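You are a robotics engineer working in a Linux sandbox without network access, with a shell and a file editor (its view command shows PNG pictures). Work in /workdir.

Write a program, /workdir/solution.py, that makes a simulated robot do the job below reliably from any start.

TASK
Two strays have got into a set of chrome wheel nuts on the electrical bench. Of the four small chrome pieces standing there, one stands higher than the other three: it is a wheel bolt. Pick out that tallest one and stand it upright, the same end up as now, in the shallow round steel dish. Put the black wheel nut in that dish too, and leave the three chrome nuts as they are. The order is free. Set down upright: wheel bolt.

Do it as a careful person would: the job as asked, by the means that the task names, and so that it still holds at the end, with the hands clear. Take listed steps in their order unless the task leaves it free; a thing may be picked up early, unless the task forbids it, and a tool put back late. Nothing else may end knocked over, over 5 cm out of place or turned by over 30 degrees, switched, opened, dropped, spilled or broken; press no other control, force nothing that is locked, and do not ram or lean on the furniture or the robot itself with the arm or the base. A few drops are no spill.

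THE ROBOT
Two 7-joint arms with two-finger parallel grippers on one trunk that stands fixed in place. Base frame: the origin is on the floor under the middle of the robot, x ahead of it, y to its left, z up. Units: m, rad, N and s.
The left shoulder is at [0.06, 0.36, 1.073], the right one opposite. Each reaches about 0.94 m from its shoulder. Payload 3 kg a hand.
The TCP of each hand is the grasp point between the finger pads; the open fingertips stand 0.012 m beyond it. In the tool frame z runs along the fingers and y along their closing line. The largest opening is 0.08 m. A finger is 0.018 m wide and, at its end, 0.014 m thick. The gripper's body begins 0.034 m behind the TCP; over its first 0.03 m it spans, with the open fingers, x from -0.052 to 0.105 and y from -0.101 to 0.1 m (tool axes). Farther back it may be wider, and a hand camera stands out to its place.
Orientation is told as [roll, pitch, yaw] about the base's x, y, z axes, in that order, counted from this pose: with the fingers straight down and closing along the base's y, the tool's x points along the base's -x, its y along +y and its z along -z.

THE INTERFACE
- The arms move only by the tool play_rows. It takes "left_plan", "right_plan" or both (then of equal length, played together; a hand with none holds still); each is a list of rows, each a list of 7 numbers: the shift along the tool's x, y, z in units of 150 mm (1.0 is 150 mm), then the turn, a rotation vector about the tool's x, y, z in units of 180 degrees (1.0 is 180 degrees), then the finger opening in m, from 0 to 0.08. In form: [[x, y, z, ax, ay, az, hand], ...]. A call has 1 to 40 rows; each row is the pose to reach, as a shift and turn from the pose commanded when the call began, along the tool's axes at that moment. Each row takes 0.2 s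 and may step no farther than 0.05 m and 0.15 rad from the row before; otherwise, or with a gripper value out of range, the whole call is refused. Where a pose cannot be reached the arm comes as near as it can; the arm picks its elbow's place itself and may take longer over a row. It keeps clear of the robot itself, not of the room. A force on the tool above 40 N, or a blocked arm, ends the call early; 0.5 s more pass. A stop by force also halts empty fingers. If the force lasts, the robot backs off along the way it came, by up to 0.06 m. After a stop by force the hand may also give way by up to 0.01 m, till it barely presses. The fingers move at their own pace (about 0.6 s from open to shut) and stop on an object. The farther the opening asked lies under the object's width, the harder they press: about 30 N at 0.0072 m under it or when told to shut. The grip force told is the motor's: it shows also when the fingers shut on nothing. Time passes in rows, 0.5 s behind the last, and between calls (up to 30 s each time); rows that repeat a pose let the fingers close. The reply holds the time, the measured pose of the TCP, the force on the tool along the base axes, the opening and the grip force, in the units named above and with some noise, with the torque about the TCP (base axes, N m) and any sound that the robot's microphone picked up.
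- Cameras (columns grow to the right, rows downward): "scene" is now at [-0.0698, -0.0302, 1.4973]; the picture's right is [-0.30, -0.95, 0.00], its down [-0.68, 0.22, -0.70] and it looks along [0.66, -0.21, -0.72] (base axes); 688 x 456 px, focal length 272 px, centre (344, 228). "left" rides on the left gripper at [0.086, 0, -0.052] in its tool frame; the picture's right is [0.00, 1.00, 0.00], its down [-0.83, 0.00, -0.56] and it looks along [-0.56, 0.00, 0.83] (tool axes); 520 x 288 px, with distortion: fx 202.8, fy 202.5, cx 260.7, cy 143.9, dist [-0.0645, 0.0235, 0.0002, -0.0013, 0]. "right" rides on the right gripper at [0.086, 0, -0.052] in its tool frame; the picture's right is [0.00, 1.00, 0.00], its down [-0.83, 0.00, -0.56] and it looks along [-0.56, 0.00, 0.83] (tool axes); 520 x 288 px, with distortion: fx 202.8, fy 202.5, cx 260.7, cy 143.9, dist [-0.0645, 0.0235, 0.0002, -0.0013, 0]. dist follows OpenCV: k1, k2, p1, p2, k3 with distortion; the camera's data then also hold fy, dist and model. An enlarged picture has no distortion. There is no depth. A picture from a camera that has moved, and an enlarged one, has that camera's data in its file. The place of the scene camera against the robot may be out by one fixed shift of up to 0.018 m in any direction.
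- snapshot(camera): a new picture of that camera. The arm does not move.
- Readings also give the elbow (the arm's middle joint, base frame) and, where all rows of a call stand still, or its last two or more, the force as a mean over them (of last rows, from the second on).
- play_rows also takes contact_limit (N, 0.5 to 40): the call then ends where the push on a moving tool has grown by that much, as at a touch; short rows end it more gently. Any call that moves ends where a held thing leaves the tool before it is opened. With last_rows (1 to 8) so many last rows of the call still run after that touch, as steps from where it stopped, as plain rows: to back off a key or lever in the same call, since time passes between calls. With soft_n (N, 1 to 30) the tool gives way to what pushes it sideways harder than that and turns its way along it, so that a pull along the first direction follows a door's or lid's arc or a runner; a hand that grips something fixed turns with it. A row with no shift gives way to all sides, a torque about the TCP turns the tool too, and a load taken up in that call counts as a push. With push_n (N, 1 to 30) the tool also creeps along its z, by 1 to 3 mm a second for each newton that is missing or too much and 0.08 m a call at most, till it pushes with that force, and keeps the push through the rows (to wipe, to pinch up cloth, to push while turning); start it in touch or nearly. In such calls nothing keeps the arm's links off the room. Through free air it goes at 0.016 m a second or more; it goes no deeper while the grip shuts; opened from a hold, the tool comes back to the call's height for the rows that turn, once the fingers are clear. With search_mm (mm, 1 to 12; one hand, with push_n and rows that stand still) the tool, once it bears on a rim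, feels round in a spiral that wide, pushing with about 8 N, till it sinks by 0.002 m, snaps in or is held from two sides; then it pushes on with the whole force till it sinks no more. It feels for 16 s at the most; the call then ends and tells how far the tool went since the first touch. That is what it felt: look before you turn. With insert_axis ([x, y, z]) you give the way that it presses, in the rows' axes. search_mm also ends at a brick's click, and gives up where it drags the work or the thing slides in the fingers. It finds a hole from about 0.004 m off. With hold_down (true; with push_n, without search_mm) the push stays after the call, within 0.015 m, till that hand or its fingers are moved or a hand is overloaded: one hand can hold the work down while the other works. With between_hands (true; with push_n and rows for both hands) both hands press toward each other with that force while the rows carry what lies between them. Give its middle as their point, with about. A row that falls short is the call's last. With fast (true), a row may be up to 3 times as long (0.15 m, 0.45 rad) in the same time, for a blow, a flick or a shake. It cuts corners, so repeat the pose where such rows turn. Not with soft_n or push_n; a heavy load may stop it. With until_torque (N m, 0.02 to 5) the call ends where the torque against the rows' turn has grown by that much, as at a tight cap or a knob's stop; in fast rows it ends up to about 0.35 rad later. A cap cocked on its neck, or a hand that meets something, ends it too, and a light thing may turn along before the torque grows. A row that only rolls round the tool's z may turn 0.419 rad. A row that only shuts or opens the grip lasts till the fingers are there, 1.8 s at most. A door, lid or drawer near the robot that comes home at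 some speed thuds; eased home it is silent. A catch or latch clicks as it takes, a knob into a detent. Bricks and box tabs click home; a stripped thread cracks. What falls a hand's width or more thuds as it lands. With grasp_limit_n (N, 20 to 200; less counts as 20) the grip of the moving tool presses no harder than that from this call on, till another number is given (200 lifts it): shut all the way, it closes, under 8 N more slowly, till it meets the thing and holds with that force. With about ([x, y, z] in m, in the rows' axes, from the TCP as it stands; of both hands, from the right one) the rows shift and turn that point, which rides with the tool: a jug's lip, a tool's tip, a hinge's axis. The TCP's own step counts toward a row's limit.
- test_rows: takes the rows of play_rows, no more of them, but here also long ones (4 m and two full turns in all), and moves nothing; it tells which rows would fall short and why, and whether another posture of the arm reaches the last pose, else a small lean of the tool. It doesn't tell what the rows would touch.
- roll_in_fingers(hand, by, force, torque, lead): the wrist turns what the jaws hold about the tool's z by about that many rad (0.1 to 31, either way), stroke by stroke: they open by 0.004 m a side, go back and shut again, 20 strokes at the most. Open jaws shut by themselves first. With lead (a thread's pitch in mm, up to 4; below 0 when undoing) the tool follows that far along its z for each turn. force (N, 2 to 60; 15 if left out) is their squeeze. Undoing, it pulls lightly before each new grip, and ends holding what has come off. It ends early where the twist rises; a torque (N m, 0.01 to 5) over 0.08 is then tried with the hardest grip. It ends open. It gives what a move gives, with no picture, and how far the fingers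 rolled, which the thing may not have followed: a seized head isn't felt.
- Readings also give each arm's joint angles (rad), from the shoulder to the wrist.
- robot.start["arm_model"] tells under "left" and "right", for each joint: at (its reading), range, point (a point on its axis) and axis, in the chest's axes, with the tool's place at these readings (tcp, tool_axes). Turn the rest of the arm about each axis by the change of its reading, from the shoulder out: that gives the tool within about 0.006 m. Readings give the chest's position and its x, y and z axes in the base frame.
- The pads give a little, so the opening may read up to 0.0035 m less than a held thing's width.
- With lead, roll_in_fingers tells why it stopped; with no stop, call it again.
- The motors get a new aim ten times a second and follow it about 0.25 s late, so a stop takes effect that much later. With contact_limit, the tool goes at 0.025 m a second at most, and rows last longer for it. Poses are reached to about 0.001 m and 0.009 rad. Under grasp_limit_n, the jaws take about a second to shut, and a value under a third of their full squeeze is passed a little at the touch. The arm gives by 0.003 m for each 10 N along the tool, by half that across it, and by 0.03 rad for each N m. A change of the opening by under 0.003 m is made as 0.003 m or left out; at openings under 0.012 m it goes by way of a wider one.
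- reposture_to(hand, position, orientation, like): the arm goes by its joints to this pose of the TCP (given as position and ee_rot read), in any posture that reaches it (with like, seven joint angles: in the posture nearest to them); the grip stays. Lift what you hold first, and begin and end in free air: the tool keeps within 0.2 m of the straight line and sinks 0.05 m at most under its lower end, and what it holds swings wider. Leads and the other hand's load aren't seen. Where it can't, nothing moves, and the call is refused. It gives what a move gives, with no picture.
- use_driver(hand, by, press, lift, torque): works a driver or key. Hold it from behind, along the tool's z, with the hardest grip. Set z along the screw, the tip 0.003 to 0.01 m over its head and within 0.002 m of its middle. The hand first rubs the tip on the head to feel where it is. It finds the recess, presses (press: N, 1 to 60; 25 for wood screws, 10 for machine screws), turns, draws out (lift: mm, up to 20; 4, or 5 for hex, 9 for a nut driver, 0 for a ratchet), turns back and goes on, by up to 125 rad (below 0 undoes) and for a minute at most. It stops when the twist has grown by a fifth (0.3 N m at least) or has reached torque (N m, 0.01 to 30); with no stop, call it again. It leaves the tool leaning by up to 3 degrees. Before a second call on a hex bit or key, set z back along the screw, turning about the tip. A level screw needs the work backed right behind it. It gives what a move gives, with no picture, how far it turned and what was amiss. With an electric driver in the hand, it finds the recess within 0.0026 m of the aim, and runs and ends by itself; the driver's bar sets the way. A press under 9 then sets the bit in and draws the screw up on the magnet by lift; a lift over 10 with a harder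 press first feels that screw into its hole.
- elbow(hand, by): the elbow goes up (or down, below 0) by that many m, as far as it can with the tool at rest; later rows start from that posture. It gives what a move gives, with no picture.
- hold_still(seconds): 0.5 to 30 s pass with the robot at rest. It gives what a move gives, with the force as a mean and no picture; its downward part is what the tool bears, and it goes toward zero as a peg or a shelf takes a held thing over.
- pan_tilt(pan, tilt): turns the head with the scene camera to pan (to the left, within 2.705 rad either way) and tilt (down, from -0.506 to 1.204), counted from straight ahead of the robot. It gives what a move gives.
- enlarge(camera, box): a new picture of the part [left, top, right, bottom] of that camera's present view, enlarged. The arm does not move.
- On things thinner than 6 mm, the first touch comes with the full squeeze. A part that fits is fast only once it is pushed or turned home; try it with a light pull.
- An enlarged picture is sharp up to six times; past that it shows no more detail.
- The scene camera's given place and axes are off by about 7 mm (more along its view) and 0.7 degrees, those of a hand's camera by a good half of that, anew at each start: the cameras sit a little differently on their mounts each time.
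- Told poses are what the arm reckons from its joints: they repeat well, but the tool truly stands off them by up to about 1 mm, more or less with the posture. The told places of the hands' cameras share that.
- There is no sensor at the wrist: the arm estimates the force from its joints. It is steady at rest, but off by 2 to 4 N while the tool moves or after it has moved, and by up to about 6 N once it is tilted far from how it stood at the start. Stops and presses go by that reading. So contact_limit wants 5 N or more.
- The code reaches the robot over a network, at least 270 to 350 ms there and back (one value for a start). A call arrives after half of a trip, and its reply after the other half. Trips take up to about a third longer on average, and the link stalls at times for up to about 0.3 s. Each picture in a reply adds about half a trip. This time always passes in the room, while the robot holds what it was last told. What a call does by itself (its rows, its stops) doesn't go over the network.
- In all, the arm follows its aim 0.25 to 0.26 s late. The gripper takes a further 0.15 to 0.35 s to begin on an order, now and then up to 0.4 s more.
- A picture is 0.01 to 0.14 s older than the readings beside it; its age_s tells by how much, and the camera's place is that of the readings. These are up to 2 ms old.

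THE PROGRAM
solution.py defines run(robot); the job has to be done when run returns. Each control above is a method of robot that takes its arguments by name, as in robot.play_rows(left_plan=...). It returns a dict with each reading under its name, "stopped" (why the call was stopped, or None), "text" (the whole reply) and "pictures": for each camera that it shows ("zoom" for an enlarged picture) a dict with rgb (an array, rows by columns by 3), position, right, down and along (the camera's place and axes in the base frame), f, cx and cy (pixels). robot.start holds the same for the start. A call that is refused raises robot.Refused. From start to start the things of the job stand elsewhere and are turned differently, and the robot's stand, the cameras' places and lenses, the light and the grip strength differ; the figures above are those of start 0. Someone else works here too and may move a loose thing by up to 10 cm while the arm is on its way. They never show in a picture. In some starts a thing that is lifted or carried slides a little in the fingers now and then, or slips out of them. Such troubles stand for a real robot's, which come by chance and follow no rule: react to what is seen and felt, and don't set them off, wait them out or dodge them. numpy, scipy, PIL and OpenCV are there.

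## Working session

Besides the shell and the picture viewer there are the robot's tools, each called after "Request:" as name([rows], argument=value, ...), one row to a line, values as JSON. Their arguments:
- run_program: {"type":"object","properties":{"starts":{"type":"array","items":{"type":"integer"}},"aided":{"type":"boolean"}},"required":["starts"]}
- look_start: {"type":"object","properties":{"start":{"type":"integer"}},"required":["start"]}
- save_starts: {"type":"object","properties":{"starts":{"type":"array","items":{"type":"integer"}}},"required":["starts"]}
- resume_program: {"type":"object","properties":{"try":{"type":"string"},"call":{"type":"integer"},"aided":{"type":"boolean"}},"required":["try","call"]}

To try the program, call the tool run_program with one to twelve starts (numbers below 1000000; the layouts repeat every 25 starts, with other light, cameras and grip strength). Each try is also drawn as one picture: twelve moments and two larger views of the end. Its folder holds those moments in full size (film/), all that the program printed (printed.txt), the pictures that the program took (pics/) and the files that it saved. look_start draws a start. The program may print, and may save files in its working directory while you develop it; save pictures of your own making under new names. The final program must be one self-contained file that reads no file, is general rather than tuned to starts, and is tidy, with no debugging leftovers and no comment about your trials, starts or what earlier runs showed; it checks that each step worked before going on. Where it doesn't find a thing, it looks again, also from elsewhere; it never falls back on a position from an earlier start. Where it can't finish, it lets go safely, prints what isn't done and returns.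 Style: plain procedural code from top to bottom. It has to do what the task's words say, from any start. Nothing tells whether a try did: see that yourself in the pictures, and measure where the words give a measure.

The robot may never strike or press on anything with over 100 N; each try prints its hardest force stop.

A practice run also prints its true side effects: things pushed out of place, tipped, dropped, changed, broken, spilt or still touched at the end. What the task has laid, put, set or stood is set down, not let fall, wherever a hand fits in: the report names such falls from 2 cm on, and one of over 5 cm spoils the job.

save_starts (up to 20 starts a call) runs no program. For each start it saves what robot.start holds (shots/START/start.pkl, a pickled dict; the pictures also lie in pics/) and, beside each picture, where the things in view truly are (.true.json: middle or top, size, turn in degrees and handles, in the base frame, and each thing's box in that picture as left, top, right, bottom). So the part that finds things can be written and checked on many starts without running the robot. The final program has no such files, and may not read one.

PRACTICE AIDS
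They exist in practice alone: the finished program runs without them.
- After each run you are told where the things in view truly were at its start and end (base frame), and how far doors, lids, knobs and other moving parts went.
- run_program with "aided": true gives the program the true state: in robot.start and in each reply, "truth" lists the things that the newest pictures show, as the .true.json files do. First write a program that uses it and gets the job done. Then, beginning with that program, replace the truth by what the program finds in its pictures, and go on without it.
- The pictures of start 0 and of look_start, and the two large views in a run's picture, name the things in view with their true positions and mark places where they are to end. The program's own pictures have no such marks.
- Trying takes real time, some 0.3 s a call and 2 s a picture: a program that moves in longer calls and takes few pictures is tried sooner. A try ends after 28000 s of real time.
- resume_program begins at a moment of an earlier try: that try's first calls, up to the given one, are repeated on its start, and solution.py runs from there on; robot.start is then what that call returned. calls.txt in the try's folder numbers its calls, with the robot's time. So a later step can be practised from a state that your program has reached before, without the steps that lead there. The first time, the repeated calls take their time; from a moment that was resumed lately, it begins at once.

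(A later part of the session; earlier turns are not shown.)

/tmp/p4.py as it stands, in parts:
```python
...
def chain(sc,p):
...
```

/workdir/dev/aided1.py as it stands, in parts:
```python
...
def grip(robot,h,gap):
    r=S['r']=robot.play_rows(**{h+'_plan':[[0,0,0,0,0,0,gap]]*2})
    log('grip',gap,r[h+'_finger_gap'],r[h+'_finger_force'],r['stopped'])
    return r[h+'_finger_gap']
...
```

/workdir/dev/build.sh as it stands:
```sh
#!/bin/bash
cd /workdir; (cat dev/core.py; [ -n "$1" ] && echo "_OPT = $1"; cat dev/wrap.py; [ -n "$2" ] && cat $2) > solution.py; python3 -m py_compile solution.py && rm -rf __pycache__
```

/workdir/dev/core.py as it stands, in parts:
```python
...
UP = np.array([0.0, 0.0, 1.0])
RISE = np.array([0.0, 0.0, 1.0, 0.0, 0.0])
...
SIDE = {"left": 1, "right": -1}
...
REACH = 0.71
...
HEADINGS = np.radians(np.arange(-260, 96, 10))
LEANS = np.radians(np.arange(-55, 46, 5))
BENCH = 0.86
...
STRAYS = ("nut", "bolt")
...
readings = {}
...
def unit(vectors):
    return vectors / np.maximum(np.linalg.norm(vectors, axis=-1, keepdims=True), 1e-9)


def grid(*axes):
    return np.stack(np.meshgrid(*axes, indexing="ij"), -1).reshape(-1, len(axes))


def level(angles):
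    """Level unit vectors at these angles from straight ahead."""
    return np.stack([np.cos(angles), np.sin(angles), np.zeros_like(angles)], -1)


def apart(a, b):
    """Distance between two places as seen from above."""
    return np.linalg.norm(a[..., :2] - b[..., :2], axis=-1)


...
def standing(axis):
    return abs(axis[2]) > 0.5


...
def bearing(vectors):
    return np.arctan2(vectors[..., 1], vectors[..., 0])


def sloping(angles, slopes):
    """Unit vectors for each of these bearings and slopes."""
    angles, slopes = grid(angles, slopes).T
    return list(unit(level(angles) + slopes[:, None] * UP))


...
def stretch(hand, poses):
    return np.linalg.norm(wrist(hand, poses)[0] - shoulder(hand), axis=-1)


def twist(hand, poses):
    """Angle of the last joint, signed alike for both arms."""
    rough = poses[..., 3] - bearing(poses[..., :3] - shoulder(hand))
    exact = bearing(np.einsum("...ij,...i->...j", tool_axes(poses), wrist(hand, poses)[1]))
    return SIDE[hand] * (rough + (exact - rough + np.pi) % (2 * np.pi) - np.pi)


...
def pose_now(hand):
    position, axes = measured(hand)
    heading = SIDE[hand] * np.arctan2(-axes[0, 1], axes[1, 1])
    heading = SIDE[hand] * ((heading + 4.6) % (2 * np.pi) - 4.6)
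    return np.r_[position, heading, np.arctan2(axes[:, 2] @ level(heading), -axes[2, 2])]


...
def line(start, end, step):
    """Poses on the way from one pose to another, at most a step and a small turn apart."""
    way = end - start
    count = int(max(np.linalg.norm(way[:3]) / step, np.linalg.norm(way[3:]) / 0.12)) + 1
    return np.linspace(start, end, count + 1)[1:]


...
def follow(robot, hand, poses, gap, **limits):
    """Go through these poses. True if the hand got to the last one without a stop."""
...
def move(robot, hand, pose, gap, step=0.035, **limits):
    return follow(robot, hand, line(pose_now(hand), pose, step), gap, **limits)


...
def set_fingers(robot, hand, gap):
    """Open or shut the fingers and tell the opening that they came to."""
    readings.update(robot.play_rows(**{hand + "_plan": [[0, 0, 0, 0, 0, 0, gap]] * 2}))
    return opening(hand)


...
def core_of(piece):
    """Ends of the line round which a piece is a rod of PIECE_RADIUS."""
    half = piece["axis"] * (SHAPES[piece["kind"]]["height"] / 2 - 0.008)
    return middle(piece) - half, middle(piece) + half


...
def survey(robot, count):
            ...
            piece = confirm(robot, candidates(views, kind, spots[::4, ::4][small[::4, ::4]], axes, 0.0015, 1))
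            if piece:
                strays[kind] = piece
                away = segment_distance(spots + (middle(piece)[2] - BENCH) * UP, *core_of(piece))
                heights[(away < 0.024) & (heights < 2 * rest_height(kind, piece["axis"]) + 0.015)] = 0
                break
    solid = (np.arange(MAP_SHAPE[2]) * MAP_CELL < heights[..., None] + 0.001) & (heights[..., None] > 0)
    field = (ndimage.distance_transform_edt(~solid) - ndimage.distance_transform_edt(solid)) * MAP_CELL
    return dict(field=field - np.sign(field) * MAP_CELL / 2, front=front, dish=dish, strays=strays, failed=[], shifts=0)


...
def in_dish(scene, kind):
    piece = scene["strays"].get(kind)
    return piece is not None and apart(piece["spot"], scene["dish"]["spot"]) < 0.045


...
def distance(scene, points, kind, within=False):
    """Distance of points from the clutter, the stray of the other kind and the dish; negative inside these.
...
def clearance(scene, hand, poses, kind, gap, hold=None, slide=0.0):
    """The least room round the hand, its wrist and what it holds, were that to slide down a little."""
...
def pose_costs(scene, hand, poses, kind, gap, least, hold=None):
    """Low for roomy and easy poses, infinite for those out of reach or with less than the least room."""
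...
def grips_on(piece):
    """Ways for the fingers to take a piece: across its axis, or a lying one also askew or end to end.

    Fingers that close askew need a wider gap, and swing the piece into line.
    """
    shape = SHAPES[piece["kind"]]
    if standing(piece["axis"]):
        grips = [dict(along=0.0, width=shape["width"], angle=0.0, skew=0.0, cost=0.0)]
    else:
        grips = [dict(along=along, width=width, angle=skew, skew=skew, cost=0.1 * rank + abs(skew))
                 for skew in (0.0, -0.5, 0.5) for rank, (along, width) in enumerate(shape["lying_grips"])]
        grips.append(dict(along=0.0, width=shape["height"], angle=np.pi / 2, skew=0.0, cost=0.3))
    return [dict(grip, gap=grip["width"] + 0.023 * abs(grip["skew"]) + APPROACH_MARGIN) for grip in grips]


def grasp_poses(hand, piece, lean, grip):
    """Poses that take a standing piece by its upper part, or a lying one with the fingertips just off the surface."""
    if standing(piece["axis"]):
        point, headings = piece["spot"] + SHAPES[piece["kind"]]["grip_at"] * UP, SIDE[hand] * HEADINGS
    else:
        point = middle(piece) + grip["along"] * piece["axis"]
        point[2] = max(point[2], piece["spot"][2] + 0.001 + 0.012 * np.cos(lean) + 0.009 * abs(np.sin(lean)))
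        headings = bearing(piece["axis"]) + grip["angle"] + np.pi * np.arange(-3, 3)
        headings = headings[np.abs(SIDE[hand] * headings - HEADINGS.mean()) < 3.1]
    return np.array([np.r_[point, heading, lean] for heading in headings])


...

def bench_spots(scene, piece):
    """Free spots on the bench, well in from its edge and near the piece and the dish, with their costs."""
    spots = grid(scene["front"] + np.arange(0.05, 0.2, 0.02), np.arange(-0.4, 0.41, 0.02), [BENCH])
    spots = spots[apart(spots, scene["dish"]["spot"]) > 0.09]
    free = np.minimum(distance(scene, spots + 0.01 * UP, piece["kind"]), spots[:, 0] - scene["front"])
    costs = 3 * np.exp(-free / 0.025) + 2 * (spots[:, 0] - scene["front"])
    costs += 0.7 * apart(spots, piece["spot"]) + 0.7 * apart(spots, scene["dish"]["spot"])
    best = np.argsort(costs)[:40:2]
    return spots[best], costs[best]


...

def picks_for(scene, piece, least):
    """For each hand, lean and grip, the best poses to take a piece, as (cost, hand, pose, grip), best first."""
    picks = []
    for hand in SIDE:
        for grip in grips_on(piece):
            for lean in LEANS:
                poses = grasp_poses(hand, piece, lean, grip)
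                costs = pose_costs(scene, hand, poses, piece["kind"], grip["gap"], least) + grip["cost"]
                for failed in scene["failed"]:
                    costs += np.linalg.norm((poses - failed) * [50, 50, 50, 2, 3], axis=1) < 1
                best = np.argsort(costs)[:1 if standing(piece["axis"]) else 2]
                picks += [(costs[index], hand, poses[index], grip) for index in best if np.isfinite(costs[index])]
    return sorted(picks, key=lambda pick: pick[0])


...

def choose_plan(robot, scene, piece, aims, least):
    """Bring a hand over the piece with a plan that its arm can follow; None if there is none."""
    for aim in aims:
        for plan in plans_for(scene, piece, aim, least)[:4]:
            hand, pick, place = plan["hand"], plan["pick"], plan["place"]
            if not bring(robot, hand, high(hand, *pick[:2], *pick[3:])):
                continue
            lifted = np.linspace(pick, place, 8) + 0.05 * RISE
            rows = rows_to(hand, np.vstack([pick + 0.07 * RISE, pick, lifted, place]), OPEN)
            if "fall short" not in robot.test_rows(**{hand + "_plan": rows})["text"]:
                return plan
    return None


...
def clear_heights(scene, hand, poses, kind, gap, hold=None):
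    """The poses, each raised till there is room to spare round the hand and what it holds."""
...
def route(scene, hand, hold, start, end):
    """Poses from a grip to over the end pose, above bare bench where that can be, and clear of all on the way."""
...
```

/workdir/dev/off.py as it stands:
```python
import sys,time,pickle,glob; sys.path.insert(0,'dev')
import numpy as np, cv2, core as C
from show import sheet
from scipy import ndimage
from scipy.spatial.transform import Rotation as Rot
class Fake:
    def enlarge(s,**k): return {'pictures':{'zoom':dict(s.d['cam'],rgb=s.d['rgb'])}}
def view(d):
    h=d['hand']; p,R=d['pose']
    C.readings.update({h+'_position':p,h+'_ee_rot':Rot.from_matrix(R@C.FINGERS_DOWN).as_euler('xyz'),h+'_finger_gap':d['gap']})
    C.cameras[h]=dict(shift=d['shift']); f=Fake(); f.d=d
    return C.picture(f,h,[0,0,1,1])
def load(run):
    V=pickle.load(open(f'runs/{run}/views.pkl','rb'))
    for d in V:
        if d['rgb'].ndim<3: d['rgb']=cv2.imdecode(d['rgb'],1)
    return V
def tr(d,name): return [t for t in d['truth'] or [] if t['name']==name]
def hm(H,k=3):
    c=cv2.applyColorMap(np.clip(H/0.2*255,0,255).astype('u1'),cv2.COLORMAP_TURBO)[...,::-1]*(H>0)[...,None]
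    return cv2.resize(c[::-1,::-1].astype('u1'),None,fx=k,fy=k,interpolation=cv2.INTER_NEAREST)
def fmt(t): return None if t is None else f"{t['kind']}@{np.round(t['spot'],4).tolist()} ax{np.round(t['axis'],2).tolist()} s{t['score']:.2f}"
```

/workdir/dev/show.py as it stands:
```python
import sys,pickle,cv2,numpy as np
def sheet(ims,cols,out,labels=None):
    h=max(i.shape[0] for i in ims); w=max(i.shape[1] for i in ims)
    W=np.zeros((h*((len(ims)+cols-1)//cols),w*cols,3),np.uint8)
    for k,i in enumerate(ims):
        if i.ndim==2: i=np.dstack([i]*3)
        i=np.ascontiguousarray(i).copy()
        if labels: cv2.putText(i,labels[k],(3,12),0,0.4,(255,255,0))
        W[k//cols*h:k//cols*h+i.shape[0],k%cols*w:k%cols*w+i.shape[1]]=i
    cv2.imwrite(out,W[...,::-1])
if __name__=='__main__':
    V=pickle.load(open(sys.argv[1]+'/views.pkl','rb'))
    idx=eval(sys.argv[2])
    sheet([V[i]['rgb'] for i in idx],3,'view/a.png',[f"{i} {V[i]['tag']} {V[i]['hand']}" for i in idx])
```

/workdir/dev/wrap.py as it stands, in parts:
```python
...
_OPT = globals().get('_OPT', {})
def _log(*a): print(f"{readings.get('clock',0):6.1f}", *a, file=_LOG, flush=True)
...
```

View /workdir/runs/023_start103/film.png

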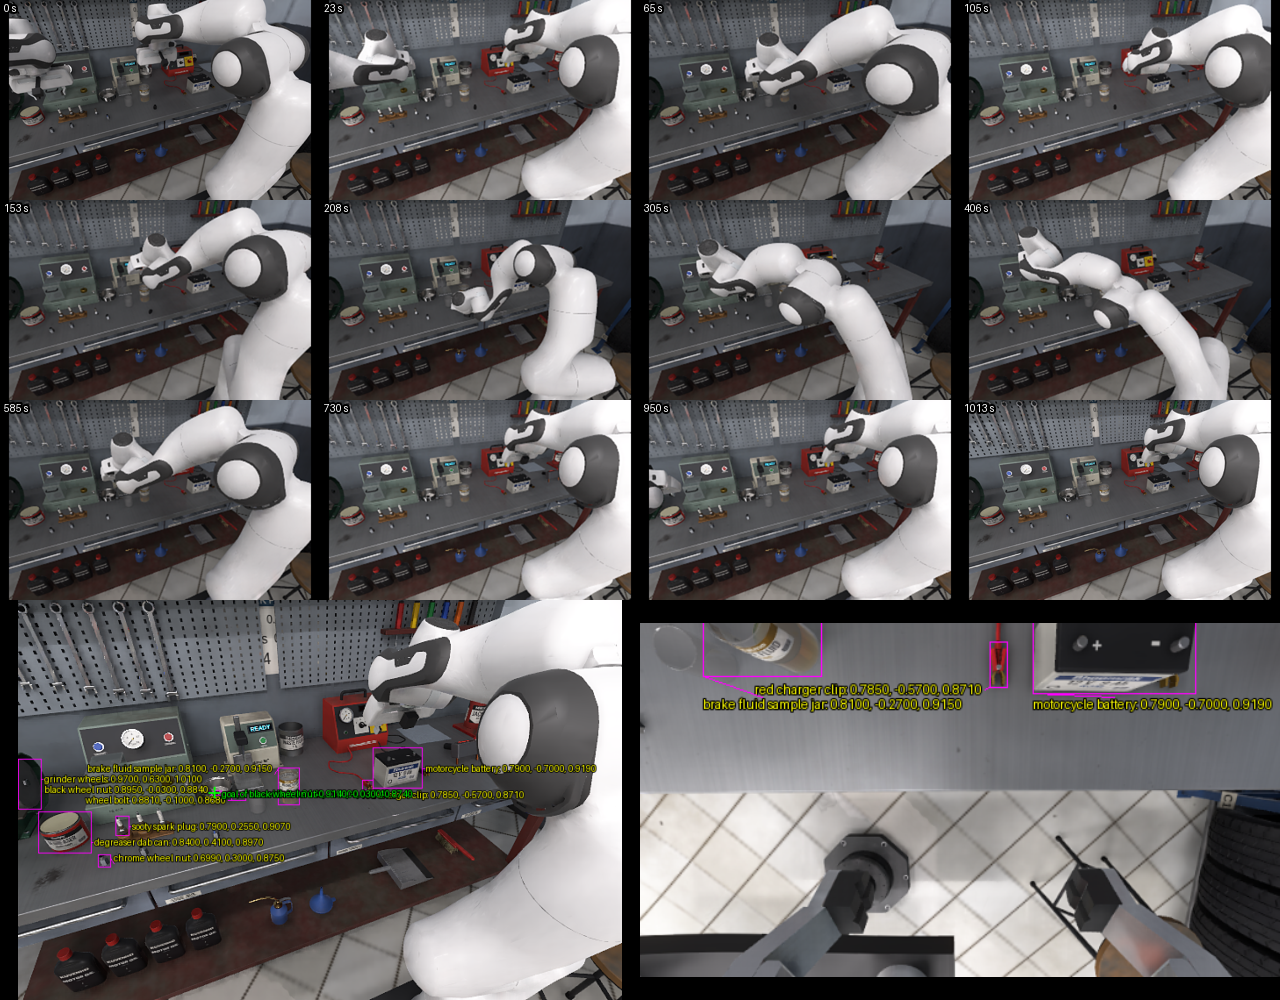

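```bash
cd /workdir; cp dev/core.py dev/core_v4.py; cat /tmp/p4.py; cat > /tmp/r1.py <<'E'
import sys; sys.path.insert(0,'/workdir/dev')
from off import *
def scene_of(run,k=0):
    e=pickle.load(open(f'runs/{run}/scenes.pkl','rb'))[k]
    H=e['H']; solid=(np.arange(56)<=H[...,None])&(H[...,None]>0)
    f=(ndimage.distance_transform_edt(~solid)-ndimage.distance_transform_edt(solid))*C.MAP_CELL
    return dict(e,field=f-np.sign(f)*C.MAP_CELL/2,failed=[],shifts=0)
if __name__=='__main__':
    sc=scene_of('023_start103',1); b=sc['strays']['bolt']; print(fmt(b))
    R=[]
    for hand in C.SIDE:
      for along,width in [(0.018,0.012),(0.012,0.012),(-0.018,0.019)]:
        for skew in np.arange(-1.2,1.21,0.1):
          g=dict(along=along,width=width,angle=skew,skew=skew,gap=width+0.023*abs(skew)+0.011)
          for lean in np.radians(np.arange(-70,71,5)):
            P=C.grasp_poses(hand,b,lean,g)
            st=np.maximum(C.stretch(hand,P),C.stretch(hand,P+0.07*C.RISE)); tw=C.twist(hand,P)
            room=C.clearance(sc,hand,P,'bolt',g['gap'])
            for p,s,t,r in zip(P,st,tw,room):
                if s<0.725 and -3.55<t<1.95: R.append((round(r*1000,1),hand,along,round(skew,1),round(np.degrees(lean)),round(np.degrees(p[3])),round(s,3),round(t,2)))
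    R.sort(reverse=True)
    for r in R[:25]: print(*r)
    im=hm(sc['H']*0.005,5); 
    def px(p): return (int((260-(p[1]+0.65)/0.005)*5),int((140-(p[0]-0.45)/0.005)*5))
    im=np.ascontiguousarray(im); cv2.circle(im,px(sc['dish']['spot']),60,(255,255,255),1); a,c=C.core_of(b); cv2.line(im,px(a),px(c),(255,255,0),10)
    cv2.imwrite('/tmp/m.png',im[:,300:1100,::-1])
E
OMP_NUM_THREADS=1 python3 /tmp/r1.py
```

```text
import sys; sys.path.insert(0,'/workdir/dev')
from off import *
import collections, multiprocessing as mp
def scene_of(run,k=0):
    sc=pickle.load(open(f'runs/{run}/scenes.pkl','rb'))[k]; H=sc['H']*0.005
    solid=(np.arange(56)*0.005<H[...,None]+0.001)&(H[...,None]>0)
    f=(ndimage.distance_transform_edt(~solid)-ndimage.distance_transform_edt(solid))*0.005
    return dict(sc,field=f-np.sign(f)*0.0025,failed=[],shifts=0,strays=dict(sc['strays']))
def room(sc,p,r):
    k=p['kind']; h=C.hold_of(p,r['pick'],r['grip'])
    return [1000*C.clearance(sc,r['hand'],q[None],k,g,hh)[0] for q,g,hh in ((r['pick'],r['grip']['gap'],None),(r['place'],h['width']+C.RELEASE_MARGIN,h))]
def first(sc,p):
    direct="stand" if p["kind"]=="bolt" and not C.standing(p["axis"]) else "dish"
    for least in (0.001,-0.004):
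        for aim in [direct,'shift'] if sc['shifts']<4 else [direct]:
            P=C.plans_for(sc,p,aim,least)
            if P: return P[0]
def chain(sc,p):
    seq=[]; kind=p['kind']
    for step in range(5):
        sc['strays'][kind]=p; t=time.process_time(); r=first(sc,p); t=time.process_time()-t
        if r is None: seq.append('NONE'); break
        h=C.hold_of(p,r['pick'],r['grip']); A=C.tool_axes(r['place']); mid=r['place'][:3]+A@h['middle']; ax=A@h['axis']
        g=r['grip']; tag='' if g['cost']==0 else 'E' if g['angle']>1 else ('H' if g['along']<-0.01 else '')+('K' if g['skew'] else '')
        a,b=room(sc,p,r)
        seq.append(f"{r['aim']}{tag}{'S' if r['short'] else ''}({np.degrees(r['pick'][4]):.0f};{a:.1f} {b:.1f};{t:.0f}s)"); sc['shifts']=sc['shifts']+1 if r['aim']=='shift' else 0
        if r['aim']=='dish': break
        p=dict(p,spot=np.r_[mid[:2],0.86],axis=C.UP if C.standing(ax) else C.sloping([C.bearing(ax)],[C.SHAPES[kind]['lying_slope']])[0])
    return seq
runs=['010_start0']+[f'011_start{k}' for k in (26,2,3,4,5,6)]+[f'013_start{k}' for k in range(7,15)]
def job(a):
    i,run,kind,where,seed,n=a; rng=np.random.default_rng([seed,i]); base=scene_of(run); out=[]
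    if kind=='bolt' and where!='empty': nut=dict(base['strays']['nut'],spot=np.r_[C.plans_for(base,base['strays']['nut'],'dish',0.001)[0]['place'][:2],0.874])
    for rep in range(n):
        sc=dict(base,strays=dict(base['strays'])); D=sc['dish']['spot']; p0=sc['strays'][kind]
        if kind=='bolt':
            if where=='empty': del sc['strays']['nut']
            else: sc['strays']['nut']=nut
        while True:
            ax=C.sloping(rng.uniform(0,6.28,1),[C.SHAPES[kind]['lying_slope']])[0]
            if where=='bench': sp=p0['spot']+(D-p0['spot'])*rng.uniform(0,1)+np.r_[rng.normal(0,0.03,2),0]
            else: sp=D+np.r_[rng.uniform(-0.04,0.04,2),0.014]
            p=dict(kind=kind,spot=sp,axis=ax,score=1); core=np.linspace(*C.core_of(p),5)
            if C.distance(sc,core,kind,where!='bench').min()>(0.003 if where=='bench' else 0.008) and sp[0]>sc['front']+0.01 and (where=='bench')==(C.apart(sp,D)>0.05): break
        out.append((f"{run[4:]} D{np.round(D[:2],2)} {np.round(sp[:2]-D[:2],3)} ax{np.round(ax[:2],1)}",chain(sc,p)))
    return out
if __name__=='__main__':
    kind,where,seed,n=sys.argv[1],sys.argv[2],int(sys.argv[3]),int(sys.argv[4]); tally=collections.Counter()
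    with mp.Pool(mp.cpu_count()) as P:
        for out in P.map(job,[(i,r,kind,where,seed,n) for i,r in enumerate(runs)],1):
            for d0,seq in out:
                tally[' '.join(s.split('(')[0] for s in seq)]+=1
                if ('NONE' in seq and where=='bench') or len(sys.argv)>5: print(d0,seq)
    print(tally)
bolt@[0.8825, -0.1019, 0.86] ax[0.03, -0.99, -0.1] s0.53
4.1 right 0.012 -0.7 20 52 0.719 -0.7
1.5 right 0.018 -0.7 20 52 0.717 -0.7
0.2 right 0.018 -0.8 20 46 0.714 -0.59
-0.3 right 0.018 -0.8 25 46 0.702 -0.62
-0.8 right 0.012 -0.9 20 40 0.712 -0.47
-0.9 right 0.012 -0.6 20 58 0.723 -0.8
-1.6 right 0.012 -0.7 25 52 0.707 -0.73
-2.0 right 0.012 -0.9 35 40 0.68 -0.58
-2.0 right 0.012 -1.1 -15 209 0.723 -3.38
-2.1 right 0.012 -0.9 30 40 0.689 -0.53
-2.5 right 0.018 -1.2 -15 203 0.721 -3.27
-2.8 right 0.018 -0.6 20 58 0.722 -0.81
-3.0 right 0.018 -1.0 -15 215 0.723 -3.49
-3.0 right 0.018 -1.1 20 29 0.706 -0.25
-3.3 right 0.018 -1.0 15 35 0.723 -0.35
-3.4 right 0.018 -1.1 15 29 0.722 -0.24
-3.6 right 0.018 -1.0 35 35 0.675 -0.45
-3.6 right 0.018 -1.0 20 35 0.708 -0.37
-3.7 right 0.018 -1.1 35 29 0.673 -0.32
-3.7 right 0.012 -0.9 25 40 0.699 -0.5
-3.8 right 0.018 -1.0 30 35 0.685 -0.42
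-3.8 right 0.018 -1.0 25 35 0.696 -0.39
-3.8 right 0.018 -1.2 -20 203 0.705 -3.28
-3.8 right 0.012 -0.8 25 46 0.703 -0.62
-3.8 right 0.012 -0.8 20 46 0.715 -0.59
```

View /tmp/m.png

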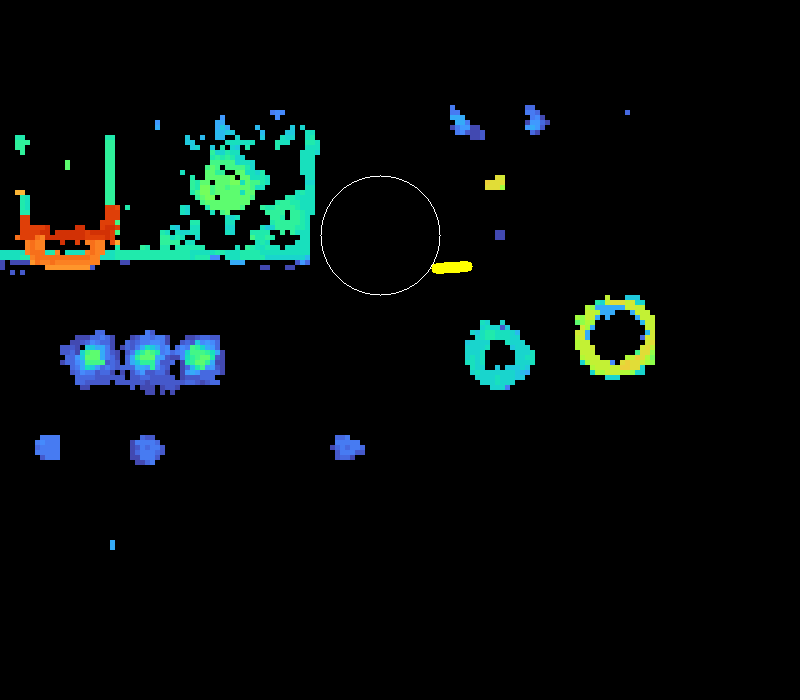

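```bash
cd /workdir; nproc; cat > /tmp/r2.py <<'E'
import sys; sys.path.insert(0,'/workdir/dev'); sys.path.insert(0,'/tmp')
from off import *
from p4 import scene_of, runs
import collections, multiprocessing as mp
def best(sc,b,alongs,skews,leans,reach):
    top=-1
    for hand in C.SIDE:
        PP={}
        for along,width in alongs:
            for skew in skews:
                g=dict(along=along,width=width,angle=skew,skew=skew); gap=width+0.023*abs(skew)+0.011
                if width>0.04: g.update(angle=np.pi/2+skew)
                P=np.vstack([C.grasp_poses(hand,b,l,g) for l in leans])
                st=np.maximum(C.stretch(hand,P),C.stretch(hand,P+0.07*C.RISE)); tw=C.twist(hand,P)
                P=P[(st<reach)&(tw>-3.55)&(tw<1.95)]
                if len(P): top=max(top,C.clearance(sc,hand,P,'bolt',gap).max())
    return top
def poke(sc,b):
    # shut fingers anywhere beside the bolt
    top=-1; a,c=C.core_of(b)
    side=np.cross(b['axis'],C.UP)
    for hand in C.SIDE:
        for pt in [e+s*0.022*side for e in (a,c) for s in (1,-1)]:
            G=C.grid(C.SIDE[hand]*C.HEADINGS,C.LEANS)
            P=np.c_[np.tile(pt[:2],(len(G),1)),0.86+0.002+0.012*np.cos(G[:,1])+0.009*abs(np.sin(G[:,1])),G]
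            st=np.maximum(C.stretch(hand,P),C.stretch(hand,P+0.07*C.RISE)); tw=C.twist(hand,P)
            P=P[(st<0.71)&(tw>-3.55)&(tw<1.95)]
            if len(P): top=max(top,C.clearance(sc,hand,P,'bolt',0.0).max())
    return top
def job(a):
    i,run,n=a; rng=np.random.default_rng([1,i]); sc=scene_of(run); D=sc['dish']['spot']; out=[]
    sc['strays']={}
    for rep in range(n):
        while True:
            ax=C.sloping(rng.uniform(0,6.28,1),[-0.1])[0]
            sp=D+rng.uniform(0.055,0.11)*C.level(np.array(rng.uniform(1.2,5.08)))
            p=dict(kind='bolt',spot=sp,axis=ax,score=1); core=np.linspace(*C.core_of(p),5)
            if C.distance(sc,core,'bolt').min()>0.002: break
        A=[(0.012,0.012),(-0.018,0.019)]; E=best(sc,p,[(0,0.048)],[0],C.LEANS,0.71)
        out.append((run,D[0],*(sp-D)[:2],max(E,best(sc,p,A,[0,-.5,.5],C.LEANS,0.71)),
          max(E,best(sc,p,A,[0,-.25,.25,-.5,.5],C.LEANS,0.71)),
          max(E,best(sc,p,A,[0,-.25,.25,-.5,.5,-.75,.75],C.LEANS,0.71)),
          max(E,best(sc,p,A,[0,-.25,.25,-.5,.5,-.75,.75,-1,1],C.LEANS,0.71)),
          max(E,best(sc,p,A+[(0.019,0.012)],[0,-.25,.25,-.5,.5,-.75,.75],C.LEANS,0.71)),
          max(best(sc,p,[(0,0.048)],[0,-.25,.25],C.LEANS,0.71),best(sc,p,A,[0,-.25,.25,-.5,.5,-.75,.75],C.LEANS,0.71)),
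          poke(sc,p)))
    return out
if __name__=='__main__':
    with mp.Pool(mp.cpu_count()) as P: R=sum(P.map(job,[(i,r,14) for i,r in enumerate(runs)],1),[])
    M=np.array([r[1:] for r in R]); np.set_printoptions(linewidth=150,precision=2,suppress=True)
    print('now, +.25, +.75, +1.0, +.75&tip, +.75&endskew, poke')
    for name,sel in (('all',M[:,0]>0),('far',M[:,0]>0.88),('near',M[:,0]<0.88)):
        print(name,sel.sum(),'free',(M[sel,3:]>0.001).mean(0),'tight',(M[sel,3:]>-0.004).mean(0))
E
time OMP_NUM_THREADS=1 python3 /tmp/r2.py
```

```text
2
now, +.25, +.75, +1.0, +.75&tip, +.75&endskew, poke
all 210 free [0.6  0.63 0.68 0.72 0.69 0.7  0.87] tight [0.84 0.85 0.87 0.89 0.87 0.89 0.97]
far 42 free [0.55 0.57 0.57 0.64 0.6  0.6  0.76] tight [0.74 0.74 0.74 0.74 0.74 0.74 0.9 ]
near 168 free [0.61 0.65 0.7  0.74 0.71 0.73 0.89] tight [0.87 0.88 0.9  0.92 0.9  0.92 0.98]
real	0m45.973s
user	1m26.234s
sys	0m0.984s
```

```bash
cd /workdir; for d in runs/0{06,07,08,09,10,11,12,13,15,23}_*; do [ -f $d/log.txt ] || continue; n=$(grep -c "left the tool" $d/log.txt); echo -n "${d#runs/}:$n "; done; echo; for d in runs/0{06,07,08,09,10,11,12,13,15,23}_*; do [ -f $d/log.txt ] && grep -q "left the tool" $d/log.txt && { echo -n "${d#runs/}: "; grep -E "choose_plan (nut|bolt)|left the tool|^ *[0-9.]+ route" $d/log.txt | sed -E 's/.*choose_plan (\w+) (\w+).*/\1-\2/; s/.*route ([0-9]+) rows.*/n\1/; s/.*in row ([0-9]+).*/SLIP\1;/' | tr '\n' ' '; echo; }; done
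```

```text
006_start0:4 006_start1:0 006_start10:0 006_start11:4 006_start3:4 006_start5:2 006_start6:0 006_start7:0 006_start8:0 006_start9:0 007_start25:0 007_start28:0 007_start31:0 007_start37:0 007_start38:0 007_start39:0 008_start0:1 008_start1:2 008_start3:3 008_start6:3 010_start0:2 010_start1:1 011_start2:0 011_start26:1 011_start3:2 011_start4:0 011_start5:1 011_start6:0 012_start4:0 013_start10:1 013_start11:2 013_start12:0 013_start13:0 013_start14:0 013_start26:0 013_start28:1 013_start7:0 013_start8:0 013_start9:0 023_start100:0 023_start103:4 023_start106:4 023_start57:0 023_start58:2 023_start62:0 023_start63:0 023_start64:0 
006_start0: SLIP4; SLIP4; SLIP4; SLIP4; 
006_start11: SLIP6; SLIP6; SLIP5; SLIP5; 
006_start3: SLIP4; SLIP4; SLIP4; SLIP4; 
006_start5: SLIP4; SLIP4; 
008_start0: nut-turn  117.4 route [[0.759, -0.253, 0.921], [0.755, -0.227, 0.921], [0.765, -0.15, 0.921]] [0.0s v30] nut-turn  265.5 route [[0.765, -0.15, 0.975], [0.785, -0.18, 0.975], [0.785, -0.27, 0.975]] [0.0s v59] nut-dish  430.6 route [[0.787, -0.267, 0.954], [0.794, -0.16, 0.954], [0.875, 0.017, 0.954]] [0.0s v88]  442.1 route [[0.854, -0.029, 0.988], [0.794, -0.148, 0.988], [0.786, -0.267, 0.988]] [0.0s v88] nut-dish  596.6 route [[0.787, -0.266, 0.984], [0.76, -0.196, 0.984], [0.875, 0.017, 0.984]] [0.1s v117]  608.5 route [[0.85, -0.032, 1.018], [0.76, -0.179, 1.018], [0.787, -0.266, 1.018]] [0.0s v117] nut-turn  767.5 route [[0.786, -0.267, 1.01], [0.79, -0.234, 1.01], [0.77, -0.18, 1.01]] [0.1s v146] SLIP2; bolt-dish  912.7 route [[0.779, -0.021, 1.022], [0.874, 0.021, 1.022], [0.892, 0.047, 1.022]] [0.1s v175] bolt-dish bolt-dish nut-dish 1794.5 route [[0.839, -0.119, 0.952], [0.88, -0.052, 0.952], [0.871, 0.015, 0.952]] [0.0s v372] 
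008_start1: nut-dish  119.8 route [[0.72, -0.327, 1.034], [0.72, -0.223, 1.034], [0.762, -0.188, 1.034]] [0.1s v30] SLIP8; bolt-dish  252.3 route [[0.728, 0.292, 1.107], [0.744, 0.179, 1.107], [0.719, -0.149, 1.107]] [0.1s v59] SLIP4; bolt-turn  387.1 route [[0.734, 0.289, 0.969], [0.775, 0.221, 0.969], [0.765, 0.18, 0.969]] [0.0s v88] nut-dish 
008_start3: nut-turn  118.4 route [[0.684, -0.303, 0.92], [0.684, -0.143, 0.92], [0.714, -0.09, 0.92]] [0.0s v30] SLIP4; nut-dish  251.2 route [[0.685, -0.282, 0.964], [0.698, -0.101, 0.964], [0.897, -0.04, 0.964]] [0.0s v59] SLIP1; bolt-turn  398.1 route [[0.764, 0.062, 1.14], [0.851, -0.061, 1.14], [0.88, -0.39, 1.14]] [0.1s v89] SLIP21; bolt-turn bolt-turn bolt-turn 
008_start6: nut-turn nut-turn  369.4 route [[0.706, 0.029, 1.14], [0.726, 0.071, 1.14], [0.811, 0.389, 1.14]] [0.1s v85] nut-dish  559.9 route [[0.847, 0.393, 1.139], [0.828, 0.353, 1.139], [0.875, 0.08, 1.139]] [0.2s v114] SLIP4; nut-turn  818.1 route [[0.848, 0.394, 0.92], [0.836, 0.393, 0.92], [0.826, 0.39, 0.92]] [0.0s v170] nut-turn  962.9 route [[0.827, 0.39, 1.14], [0.807, 0.023, 1.14], [0.809, -0.026, 1.14]] [0.1s v199]  976.3 route [[0.806, 0.059, 1.14], [0.816, 0.225, 1.14], [0.827, 0.39, 1.14]] [0.0s v199] nut-dish 1146.3 route [[0.826, 0.391, 0.994], [0.805, 0.352, 0.994], [0.898, 0.083, 0.994]] [0.1s v228] SLIP3; nut-turn 1292.9 route [[0.793, 0.382, 1.0], [0.738, 0.275, 1.0], [0.742, 0.239, 1.0]] [0.1s v257] nut-turn 1470.4 route [[0.735, 0.239, 1.065], [0.755, 0.333, 1.065], [0.862, 0.39, 1.065]] [0.1s v286] nut-turn 1644.3 route [[0.864, 0.389, 0.94], [0.808, 0.341, 0.94], [0.802, -0.001, 0.94]] [0.0s v315] 1657.0 route [[0.802, 0.074, 0.974], [0.808, 0.35, 0.974], [0.864, 0.39, 0.974]] [0.0s v315] nut-dish 1829.7 route [[0.862, 0.387, 1.052], [0.797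, 0.308, 1.052], [0.894, 0.074, 1.052]] [0.1s v344] SLIP7; bolt-dish 1973.9 route [[0.811, 0.227, 1.007], [0.888, 0.092, 1.007], [0.895, 0.073, 1.007]] [0.0s v373] 1984.3 route [[0.88, 0.104, 1.041], [0.848, 0.151, 1.041], [0.811, 0.227, 1.041]] [0.0s v373] bolt-dish 2150.5 route [[0.811, 0.229, 1.082], [0.883, 0.112, 1.082], [0.895, 0.073, 1.082]] [0.1s v402] 2161.0 route [[0.88, 0.118, 1.116], [0.863, 0.132, 1.116], [0.812, 0.229, 1.116]] [0.0s v402] 
010_start0: nut-dish nut-dish n31 SLIP12; nut-dish n25 bolt-dish n12 SLIP5; bolt-dish n13 
010_start1: nut-dish n16 SLIP8; nut-dish n13 
011_start26: nut-dish n16 bolt-dish n36 SLIP17; 
011_start3: nut-dish n34 bolt-dish n17 SLIP6; bolt-dish n17 SLIP7; bolt-dish n15 
011_start5: nut-dish n25 SLIP14; nut-dish n17 bolt-dish n13 
013_start10: nut-dish n17 bolt-dish n18 SLIP12; bolt-dish n13 
013_start11: nut-dish nut-dish n27 SLIP27; nut-dish n5 bolt-dish n26 SLIP13; bolt-dish n19 
013_start28: nut-dish n33 bolt-dish n16 SLIP5; bolt-dish n15 
023_start103: nut-dish n33 SLIP7; nut-dish n31 SLIP7; nut-dish n25 bolt-dish n17 SLIP5; bolt-dish n17 SLIP13; 
023_start106: nut-dish n15 SLIP5; nut-dish n15 SLIP5; nut-dish n15 SLIP8; nut-dish n15 SLIP5; nut-dish n15 bolt-dish n18 
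023_start58: nut-dish n18 SLIP4; nut-dish n5 bolt-dish n16 SLIP5; bolt-dish n16 
```

```bash
cd /workdir; python3 - <<'E'
s=open('dev/core.py').read()
def rep(a,b):
    global s
    assert s.count(a)==1,a
    s=s.replace(a,b)
rep('''for skew in (0.0, -0.5, 0.5) for rank''','''for skew in (0.0, -0.4, 0.4, -0.7, 0.7) for rank''')
rep('''def grasp_poses(hand, piece, lean, grip):
''','''def skimming(lean):
    """Height of the TCP at which the fingertips are just off the surface."""
    return 0.001 + 0.012 * np.cos(lean) + 0.009 * np.abs(np.sin(lean))


def grasp_poses(hand, piece, lean, grip):
''')
rep('''piece["spot"][2] + 0.001 + 0.012 * np.cos(lean) + 0.009 * abs(np.sin(lean)))''','''piece["spot"][2] + skimming(lean))''')
rep('''def bench_spots(scene, piece):
''','''def crowding(scene, spots, kind):
    """Low for spots that lie free, well in from the bench's edge and within easy reach."""
    free = distance(scene, spots + 0.01 * UP, kind, spots[:, 2] > BENCH)
    depth = spots[:, 0] - scene["front"]
    return 3 * np.exp(-np.minimum(free, depth) / 0.025) + 2 * depth


def bench_spots(scene, piece):
''')
rep('''    free = np.minimum(distance(scene, spots + 0.01 * UP, piece["kind"]), spots[:, 0] - scene["front"])
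    costs = 3 * np.exp(-free / 0.025) + 2 * (spots[:, 0] - scene["front"])
    costs += 0.7 * apart(spots, piece["spot"]) + 0.7 * apart(spots, scene["dish"]["spot"])
''','''    costs = crowding(scene, spots, piece["kind"])
    costs += 0.7 * apart(spots, piece["spot"]) + 0.7 * apart(spots, scene["dish"]["spot"])
''')
rep('''        poses = grasp_poses(hand, piece, lean, grip)
                costs = pose_costs(scene, hand, poses, piece["kind"], grip["gap"], least) + grip["cost"]
                for failed in scene["failed"]:
                    costs += np.linalg.norm((poses - failed) * [50, 50, 50, 2, 3], axis=1) < 1
''','''        poses = grasp_poses(hand, piece, lean, grip)
                costs = pose_costs(scene, hand, poses, piece["kind"], grip["gap"], least)
                costs += grip["cost"] + times_tried(scene, poses)
''')
rep('''def picks_for(scene, piece, least):
''','''def times_tried(scene, poses):
    return sum(np.linalg.norm((poses - tried) * [50, 50, 50, 2, 3], axis=1) < 1 for tried in scene["tried"])


def picks_for(scene, piece, least):
''')
s=s.replace('scene["failed"]','scene["tried"]').replace('failed=[], shifts=0','tried=[], shifts=0, nudges=0')
rep('''def choose_plan(robot''','''def nudges_for(scene, piece, least):
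    """Ways to push a lying piece toward a freer spot with the shut fingers."""
    kind, core, plans = piece["kind"], np.linspace(*core_of(piece), 3), []
    turns = grid(HEADINGS, LEANS)
    for angle, length in grid(np.radians(np.arange(0, 360, 20)), [0.02, 0.04]):
        push = length * level(angle)
        swept = core + np.linspace(0.5, 1, 3)[:, None, None] * push
        before, after = crowding(scene, piece["spot"] + np.outer([0, 1], push), kind)
        if after > before + 0.2 or distance(scene, swept, kind, in_dish(scene, kind)).min() < 0.007:
            continue
        for hand, side in SIDE.items():
            for point in core:
                tips = np.r_[point[:2], piece["spot"][2]] - 0.028 * level(angle) + skimming(turns[:, 1:]) * UP
                starts, stroke = np.c_[tips, turns * [side, 1]], np.r_[push + 0.008 * level(angle), 0, 0]
                costs = after + times_tried(scene, starts) + pose_costs(scene, hand, starts, None, 0.0, least)
                for share in (0.5, 1):
                    fair = np.isfinite(costs)
                    costs[fair] += pose_costs(scene, hand, starts[fair] + share * stroke, kind, 0.0, least)
                if np.isfinite(costs).any():
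                    start = starts[costs.argmin()]
                    plans.append(dict(cost=costs.min(), aim="nudge", hand=hand, pick=start, place=start + stroke))
    return sorted(plans, key=lambda plan: plan["cost"])


def choose_plan(robot''')
open('dev/core.py','w').write(s)
E
sed -i 's/failed=\[\],shifts=0/tried=[],nudges=0,shifts=0/' /tmp/p4.py /tmp/r1.py
cat > /tmp/r3.py <<'E'
import sys; sys.path.insert(0,'/workdir/dev'); sys.path.insert(0,'/tmp')
from off import *
from p4 import scene_of, runs
import collections, multiprocessing as mp
def job(a):
    i,run,n,where=a; rng=np.random.default_rng([1,i]); sc=scene_of(run); D=sc['dish']['spot']; out=[]
    for rep in range(n):
        inside=where=='dish'
        while True:
            sc['strays']={}
            ax=C.sloping(rng.uniform(0,6.28,1),[-0.1])[0]
            sp=D+rng.uniform(0.055,0.11)*C.level(np.array(rng.uniform(1.2,5.08))) if not inside else D+np.r_[rng.uniform(-0.04,0.04,2),0.014]
            p=dict(kind='bolt',spot=sp,axis=ax,score=1); core=np.linspace(*C.core_of(p),5)
            if C.distance(sc,core,'bolt',inside).min()>(0.008 if inside else 0.002): break
        seq=[]; sc['tried']=[]; d0=f"{run[4:]} D{np.round(D[:2],2)} {np.round(sp[:2]-D[:2],3)} ax{np.round(ax[:2],1)}"
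        for k in range(5):
            sc['strays']={'bolt':p}
            P=C.picks_for(sc,p,C.FREE)
            if P: seq.append('grip%.1f'%abs(P[0][3]['skew'])); break
            t=time.process_time(); N=C.nudges_for(sc,p,C.FREE) if k<4 else []; t=time.process_time()-t; tag='n'
            if not N:
                if C.picks_for(sc,p,C.TIGHT): seq.append('tight'); break
                N=C.nudges_for(sc,p,C.TIGHT) if k<4 else []; tag='nt'
            if not N: seq.append('NONE'); break
            seq.append(tag); st=(N[0]['place']-N[0]['pick'])[:3]; st=st-0.008*C.unit(st); sc['tried'].append(N[0]['pick'])
            for _ in range(50):
                q=dict(p,spot=p['spot']+st*rng.uniform(0.5,1.1)+np.r_[rng.normal(0,0.005,2),0],axis=C.sloping([C.bearing(p['axis'])+rng.normal(0,0.5)],[-0.1])[0])
                if C.distance(sc,np.linspace(*C.core_of(q),5),'bolt',inside).min()>(0.008 if inside else 0.002): p=q; break
        out.append((d0,seq))
    return out
if __name__=='__main__':
    with mp.Pool(mp.cpu_count()) as P: R=sum(P.map(job,[(i,r,int(sys.argv[2]),sys.argv[1]) for i,r in enumerate(runs)],1),[])
    print(collections.Counter(' '.join(s) for d,s in R).most_common())
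    print(collections.Counter(s[-1][:4] for d,s in R))
    for d,s in R:
        if s[-1]=='NONE' and sys.argv[1]!='dish': print(d,s)
E
time OMP_NUM_THREADS=1 python3 /tmp/r3.py near 10; time OMP_NUM_THREADS=1 python3 /tmp/r3.py dish 4
```

```text
[('grip0.0', 66), ('grip0.4', 21), ('tight', 19), ('grip0.7', 15), ('NONE', 14), ('n grip0.0', 3), ('n grip0.4', 2), ('n NONE', 2), ('nt NONE', 2), ('n grip0.7', 1), ('n tight', 1), ('n n n nt tight', 1), ('n n nt grip0.4', 1), ('n n tight', 1), ('n nt n grip0.0', 1)]
Counter({'grip': 110, 'tigh': 22, 'NONE': 18})
start0 D[0.89 0.03] [ 0.024 -0.078] ax[-0.2  1. ] ['NONE']
start0 D[0.89 0.03] [ 0.004 -0.089] ax[ 0.2 -1. ] ['NONE']
start3 D[ 0.92 -0.03] [ 0.01  -0.101] ax[0.1 1. ] ['NONE']
start3 D[ 0.92 -0.03] [-0.052  0.037] ax[0.5 0.8] ['NONE']
start4 D[ 0.82 -0.03] [ 0.033 -0.095] ax[-1.  -0.1] ['n', 'NONE']
start6 D[0.91 0.07] [-0.039 -0.098] ax[0.6 0.8] ['n', 'NONE']
start6 D[0.91 0.07] [-0.009  0.092] ax[-0.9 -0.4] ['NONE']
start6 D[0.91 0.07] [-0.02  -0.081] ax[-0.8  0.6] ['nt', 'NONE']
start6 D[0.91 0.07] [-0.013 -0.09 ] ax[ 0.4 -0.9] ['NONE']
start6 D[0.91 0.07] [-0.004  0.064] ax[-1.  -0.2] ['NONE']
start9 D[ 0.82 -0.02] [0.    0.073] ax[-1.  0.] ['nt', 'NONE']
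start9 D[ 0.82 -0.02] [ 0.008 -0.071] ax[-0.9  0.3] ['NONE']
start11 D[0.87 0.02] [-0.039 -0.062] ax[ 0.9 -0.4] ['NONE']
start12 D[0.83 0.04] [0.019 0.08 ] ax[-0.5 -0.9] ['NONE']
start12 D[0.83 0.04] [ 0.005 -0.069] ax[ 0.9 -0.4] ['NONE']
start13 D[ 0.83 -0.07] [0.009 0.072] ax[1. 0.] ['NONE']
start14 D[ 0.84 -0.03] [ 0.019 -0.074] ax[-0.9 -0.4] ['NONE']
start14 D[ 0.84 -0.03] [ 0.018 -0.074] ax[0.9 0.5] ['NONE']
[('NONE', 29), ('grip0.0', 19), ('tight', 10), ('nt grip0.0', 1), ('grip0.4', 1)]
Counter({'NONE': 29, 'grip': 21, 'tigh': 10})
real	0m53.856s
user	1m43.241s
sys	0m1.080s

real	0m33.405s
user	1m2.306s
sys	0m1.006s
```

```bash
cd /workdir; cp dev/core.py dev/core_nudge.py; cp dev/core_v4.py dev/core.py; sed -i 's/for skew in (0.0, -0.5, 0.5) for rank/for skew in (0.0, -0.4, 0.4, -0.7, 0.7) for rank/' dev/core.py; sed -i 's/tried=\[\],nudges=0,shifts=0/failed=[],shifts=0/' /tmp/p4.py /tmp/r1.py
cat > /tmp/r4.py <<'E'
import sys; sys.path.insert(0,'/workdir/dev'); sys.path.insert(0,'/tmp')
from off import *
import p4
sc=p4.scene_of('023_start103',1); print(p4.chain(sc,sc['strays']['bolt']))
E
OMP_NUM_THREADS=1 python3 /tmp/r4.py; grep -lE "grip [-0-9.]+/-?0\.5" runs/*/log.txt; grep -hE -A14 "grip [-0-9.]+/-?0\.5" runs/02[0-2]*/log.txt runs/01[4-9]*/log.txt | grep -E "choose_plan|set_fingers 0.000|pick_up|transfer|STOP" | cut -c1-200 | head -40
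```

```text
['shiftK(25;-1.6 20.2;1s)', 'stand(-50;3.3 1.8;0s)', 'dish(-45;31.6 3.3;0s)']
runs/020_start56/log.txt
runs/022_start79/log.txt
 511.5 choose_plan bolt shift left cost 2.84 short 0.0 grip -0.018/0.5 pick [0.832, 0.225, 0.873, -2.903, 0.0] place [0.782, 0.197, 0.873, -0.175, 0.0] room 2.1 10.5 [0.3s v43]
 522.4 set_fingers 0.000 -> 0.0227 [0.0s v45]
 523.9 pick_up NONE [0.2s v45]
 523.9 transfer False [0.2s v45]
 570.9 choose_plan bolt shift left cost 2.85 short 0.0 grip -0.018/0.5 pick [0.832, 0.226, 0.873, 0.305, 0.0] place [0.776, 0.234, 0.873, -2.269, 0.0] room 2.2 14.1 [0.4s v51]
 582.2 set_fingers 0.000 -> 0.023 [0.0s v53]
 583.6 pick_up NONE [0.2s v53]
 583.6 transfer False [0.2s v53]
 638.7 choose_plan bolt shift left cost 2.73 short 0.0 grip -0.018/0.0 pick [0.833, 0.226, 0.874, -0.195, 0.175] place [0.758, 0.212, 0.874, -2.443, 0.175] room 1.2 29.4 [0.3s v59]
 626.9 choose_plan bolt shift right cost 3.77 short 0.0 grip -0.018/0.5 pick [0.811, -0.04, 0.888, 3.118, -0.175] place [0.784, -0.217, 0.874, 3.316, -0.175] room -3.7 19.9 [0.9s v88]
 631.9    STOP stopped in row 12 (right hand): the force on the tool changed by as much as was asked; the
 635.1    STOP stopped in row 4 (right hand): the force on the tool changed by as much as was asked; the 
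 636.7 pick_up NONE [0.1s v89]
 636.7 transfer False [0.1s v89]
 790.8 choose_plan bolt shift right cost 3.60 short 0.0 grip -0.018/0.5 pick [0.812, -0.04, 0.888, -0.057, 0.175] place [0.804, -0.22, 0.874, 0.0, 0.175] room -3.1 28.1 [0.9s v104]
 802.1 set_fingers 0.000 -> 0.0234 [0.0s v106]
 802.1 pick_up ok [0.2s v106]
 802.1    STOP stopped in row 4 (right hand): the held thing left the tool; the commanded pose is now the
 805.8 transfer False [0.2s v106]
 835.2 choose_plan bolt shift right cost 3.44 short 0.0 grip -0.018/0.5 pick [0.811, -0.041, 0.888, 0.01, 0.175] place [0.804, -0.22, 0.874, 0.0, 0.175] room -2.6 27.4 [0.7s v109]
 846.5 set_fingers 0.000 -> 0.0237 [0.0s v111]
 846.5 pick_up ok [0.3s v111]
 853.0    STOP stopped in row 15 (right hand): the force on the tool changed by as much as was asked; the
 858.3 transfer True [0.4s v111]
```

```bash
cd /workdir; cat > dev/x_near.py <<'E'

_carry = carry
_dropped = set()
STRAYS_ALL = STRAYS
_next_plan = next_plan
def next_plan(robot, scene, undone):
    return _next_plan(robot, scene, [k for k in undone if k == 'bolt']) if _OPT.get('skip_nut') else _next_plan(robot, scene, undone)
_in_place = in_place
if _OPT.get('skip_nut'):
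    def in_place(scene, kind): return True if kind == 'nut' else _in_place(scene, kind)
_grips_on = grips_on
_count = [0]
def grips_on(piece):
    g = _grips_on(piece)
    if _OPT.get('skew') and not standing(piece['axis']) and _count[0] < 2:
        want = (0.7, 0.4)[_count[0]]
        g = [x for x in g if abs(x['skew']) == want]
    return g
_pick_up = pick_up
def pick_up(robot, scene, piece, plan):
    if not standing(piece['axis']): _count[0] += 1
    return _pick_up(robot, scene, piece, plan)
def carry(robot, scene, hand, hold, end):
    kind = hold['kind']
    if kind in _dropped or kind != 'bolt':
        return _carry(robot, scene, hand, hold, end)
    rng = np.random.default_rng(int(readings['clock'] * 100))
    poses = route(scene, hand, hold, pose_now(hand), end)
    ok = np.flatnonzero(apart(poses, scene['dish']['spot']) > _OPT['at'])
    poses = poses[:max(3, ok.max() + 1)]
    if not follow(robot, hand, poses, 0.0): return False
    _dropped.add(kind)
    for _ in range(200):
        p = poses[-1].copy(); p[3] += rng.uniform(-1.4, 1.4); p[4] += rng.choice([-1, 1]) * 0.7
        p[:2] = scene['dish']['spot'][:2] + _OPT['at'] * unit((p[:3] - scene['dish']['spot'])[:2] + rng.normal(0, 0.03, 2))
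        p = clear_heights(scene, hand, p[None], kind, 0.04, hold)[0]
        if abs(p[4]) < 1.1 and stretch(hand, p) < REACH and -3.5 < twist(hand, p) < 1.9: break
    move(robot, hand, np.r_[poses[-1][:2], max(p[2], poses[-1][2]) + 0.03, poses[-1][3:]], 0.0)
    move(robot, hand, p + 0.03 * RISE, 0.0); move(robot, hand, p, 0.0)
    set_fingers(robot, hand, 0.04); move(robot, hand, p + 0.03 * RISE, 0.04); set_fingers(robot, hand, 0.0); _log('FORCED DROP', kind, np.round(p, 3).tolist())
    return False
E
dev/build.sh "{'set':{'MAX_STEPS':10,'MAX_SURVEYS':1},'at':0.13,'skew':True,'skip_nut':True}" dev/x_near.py
```

```text
(no output)
```

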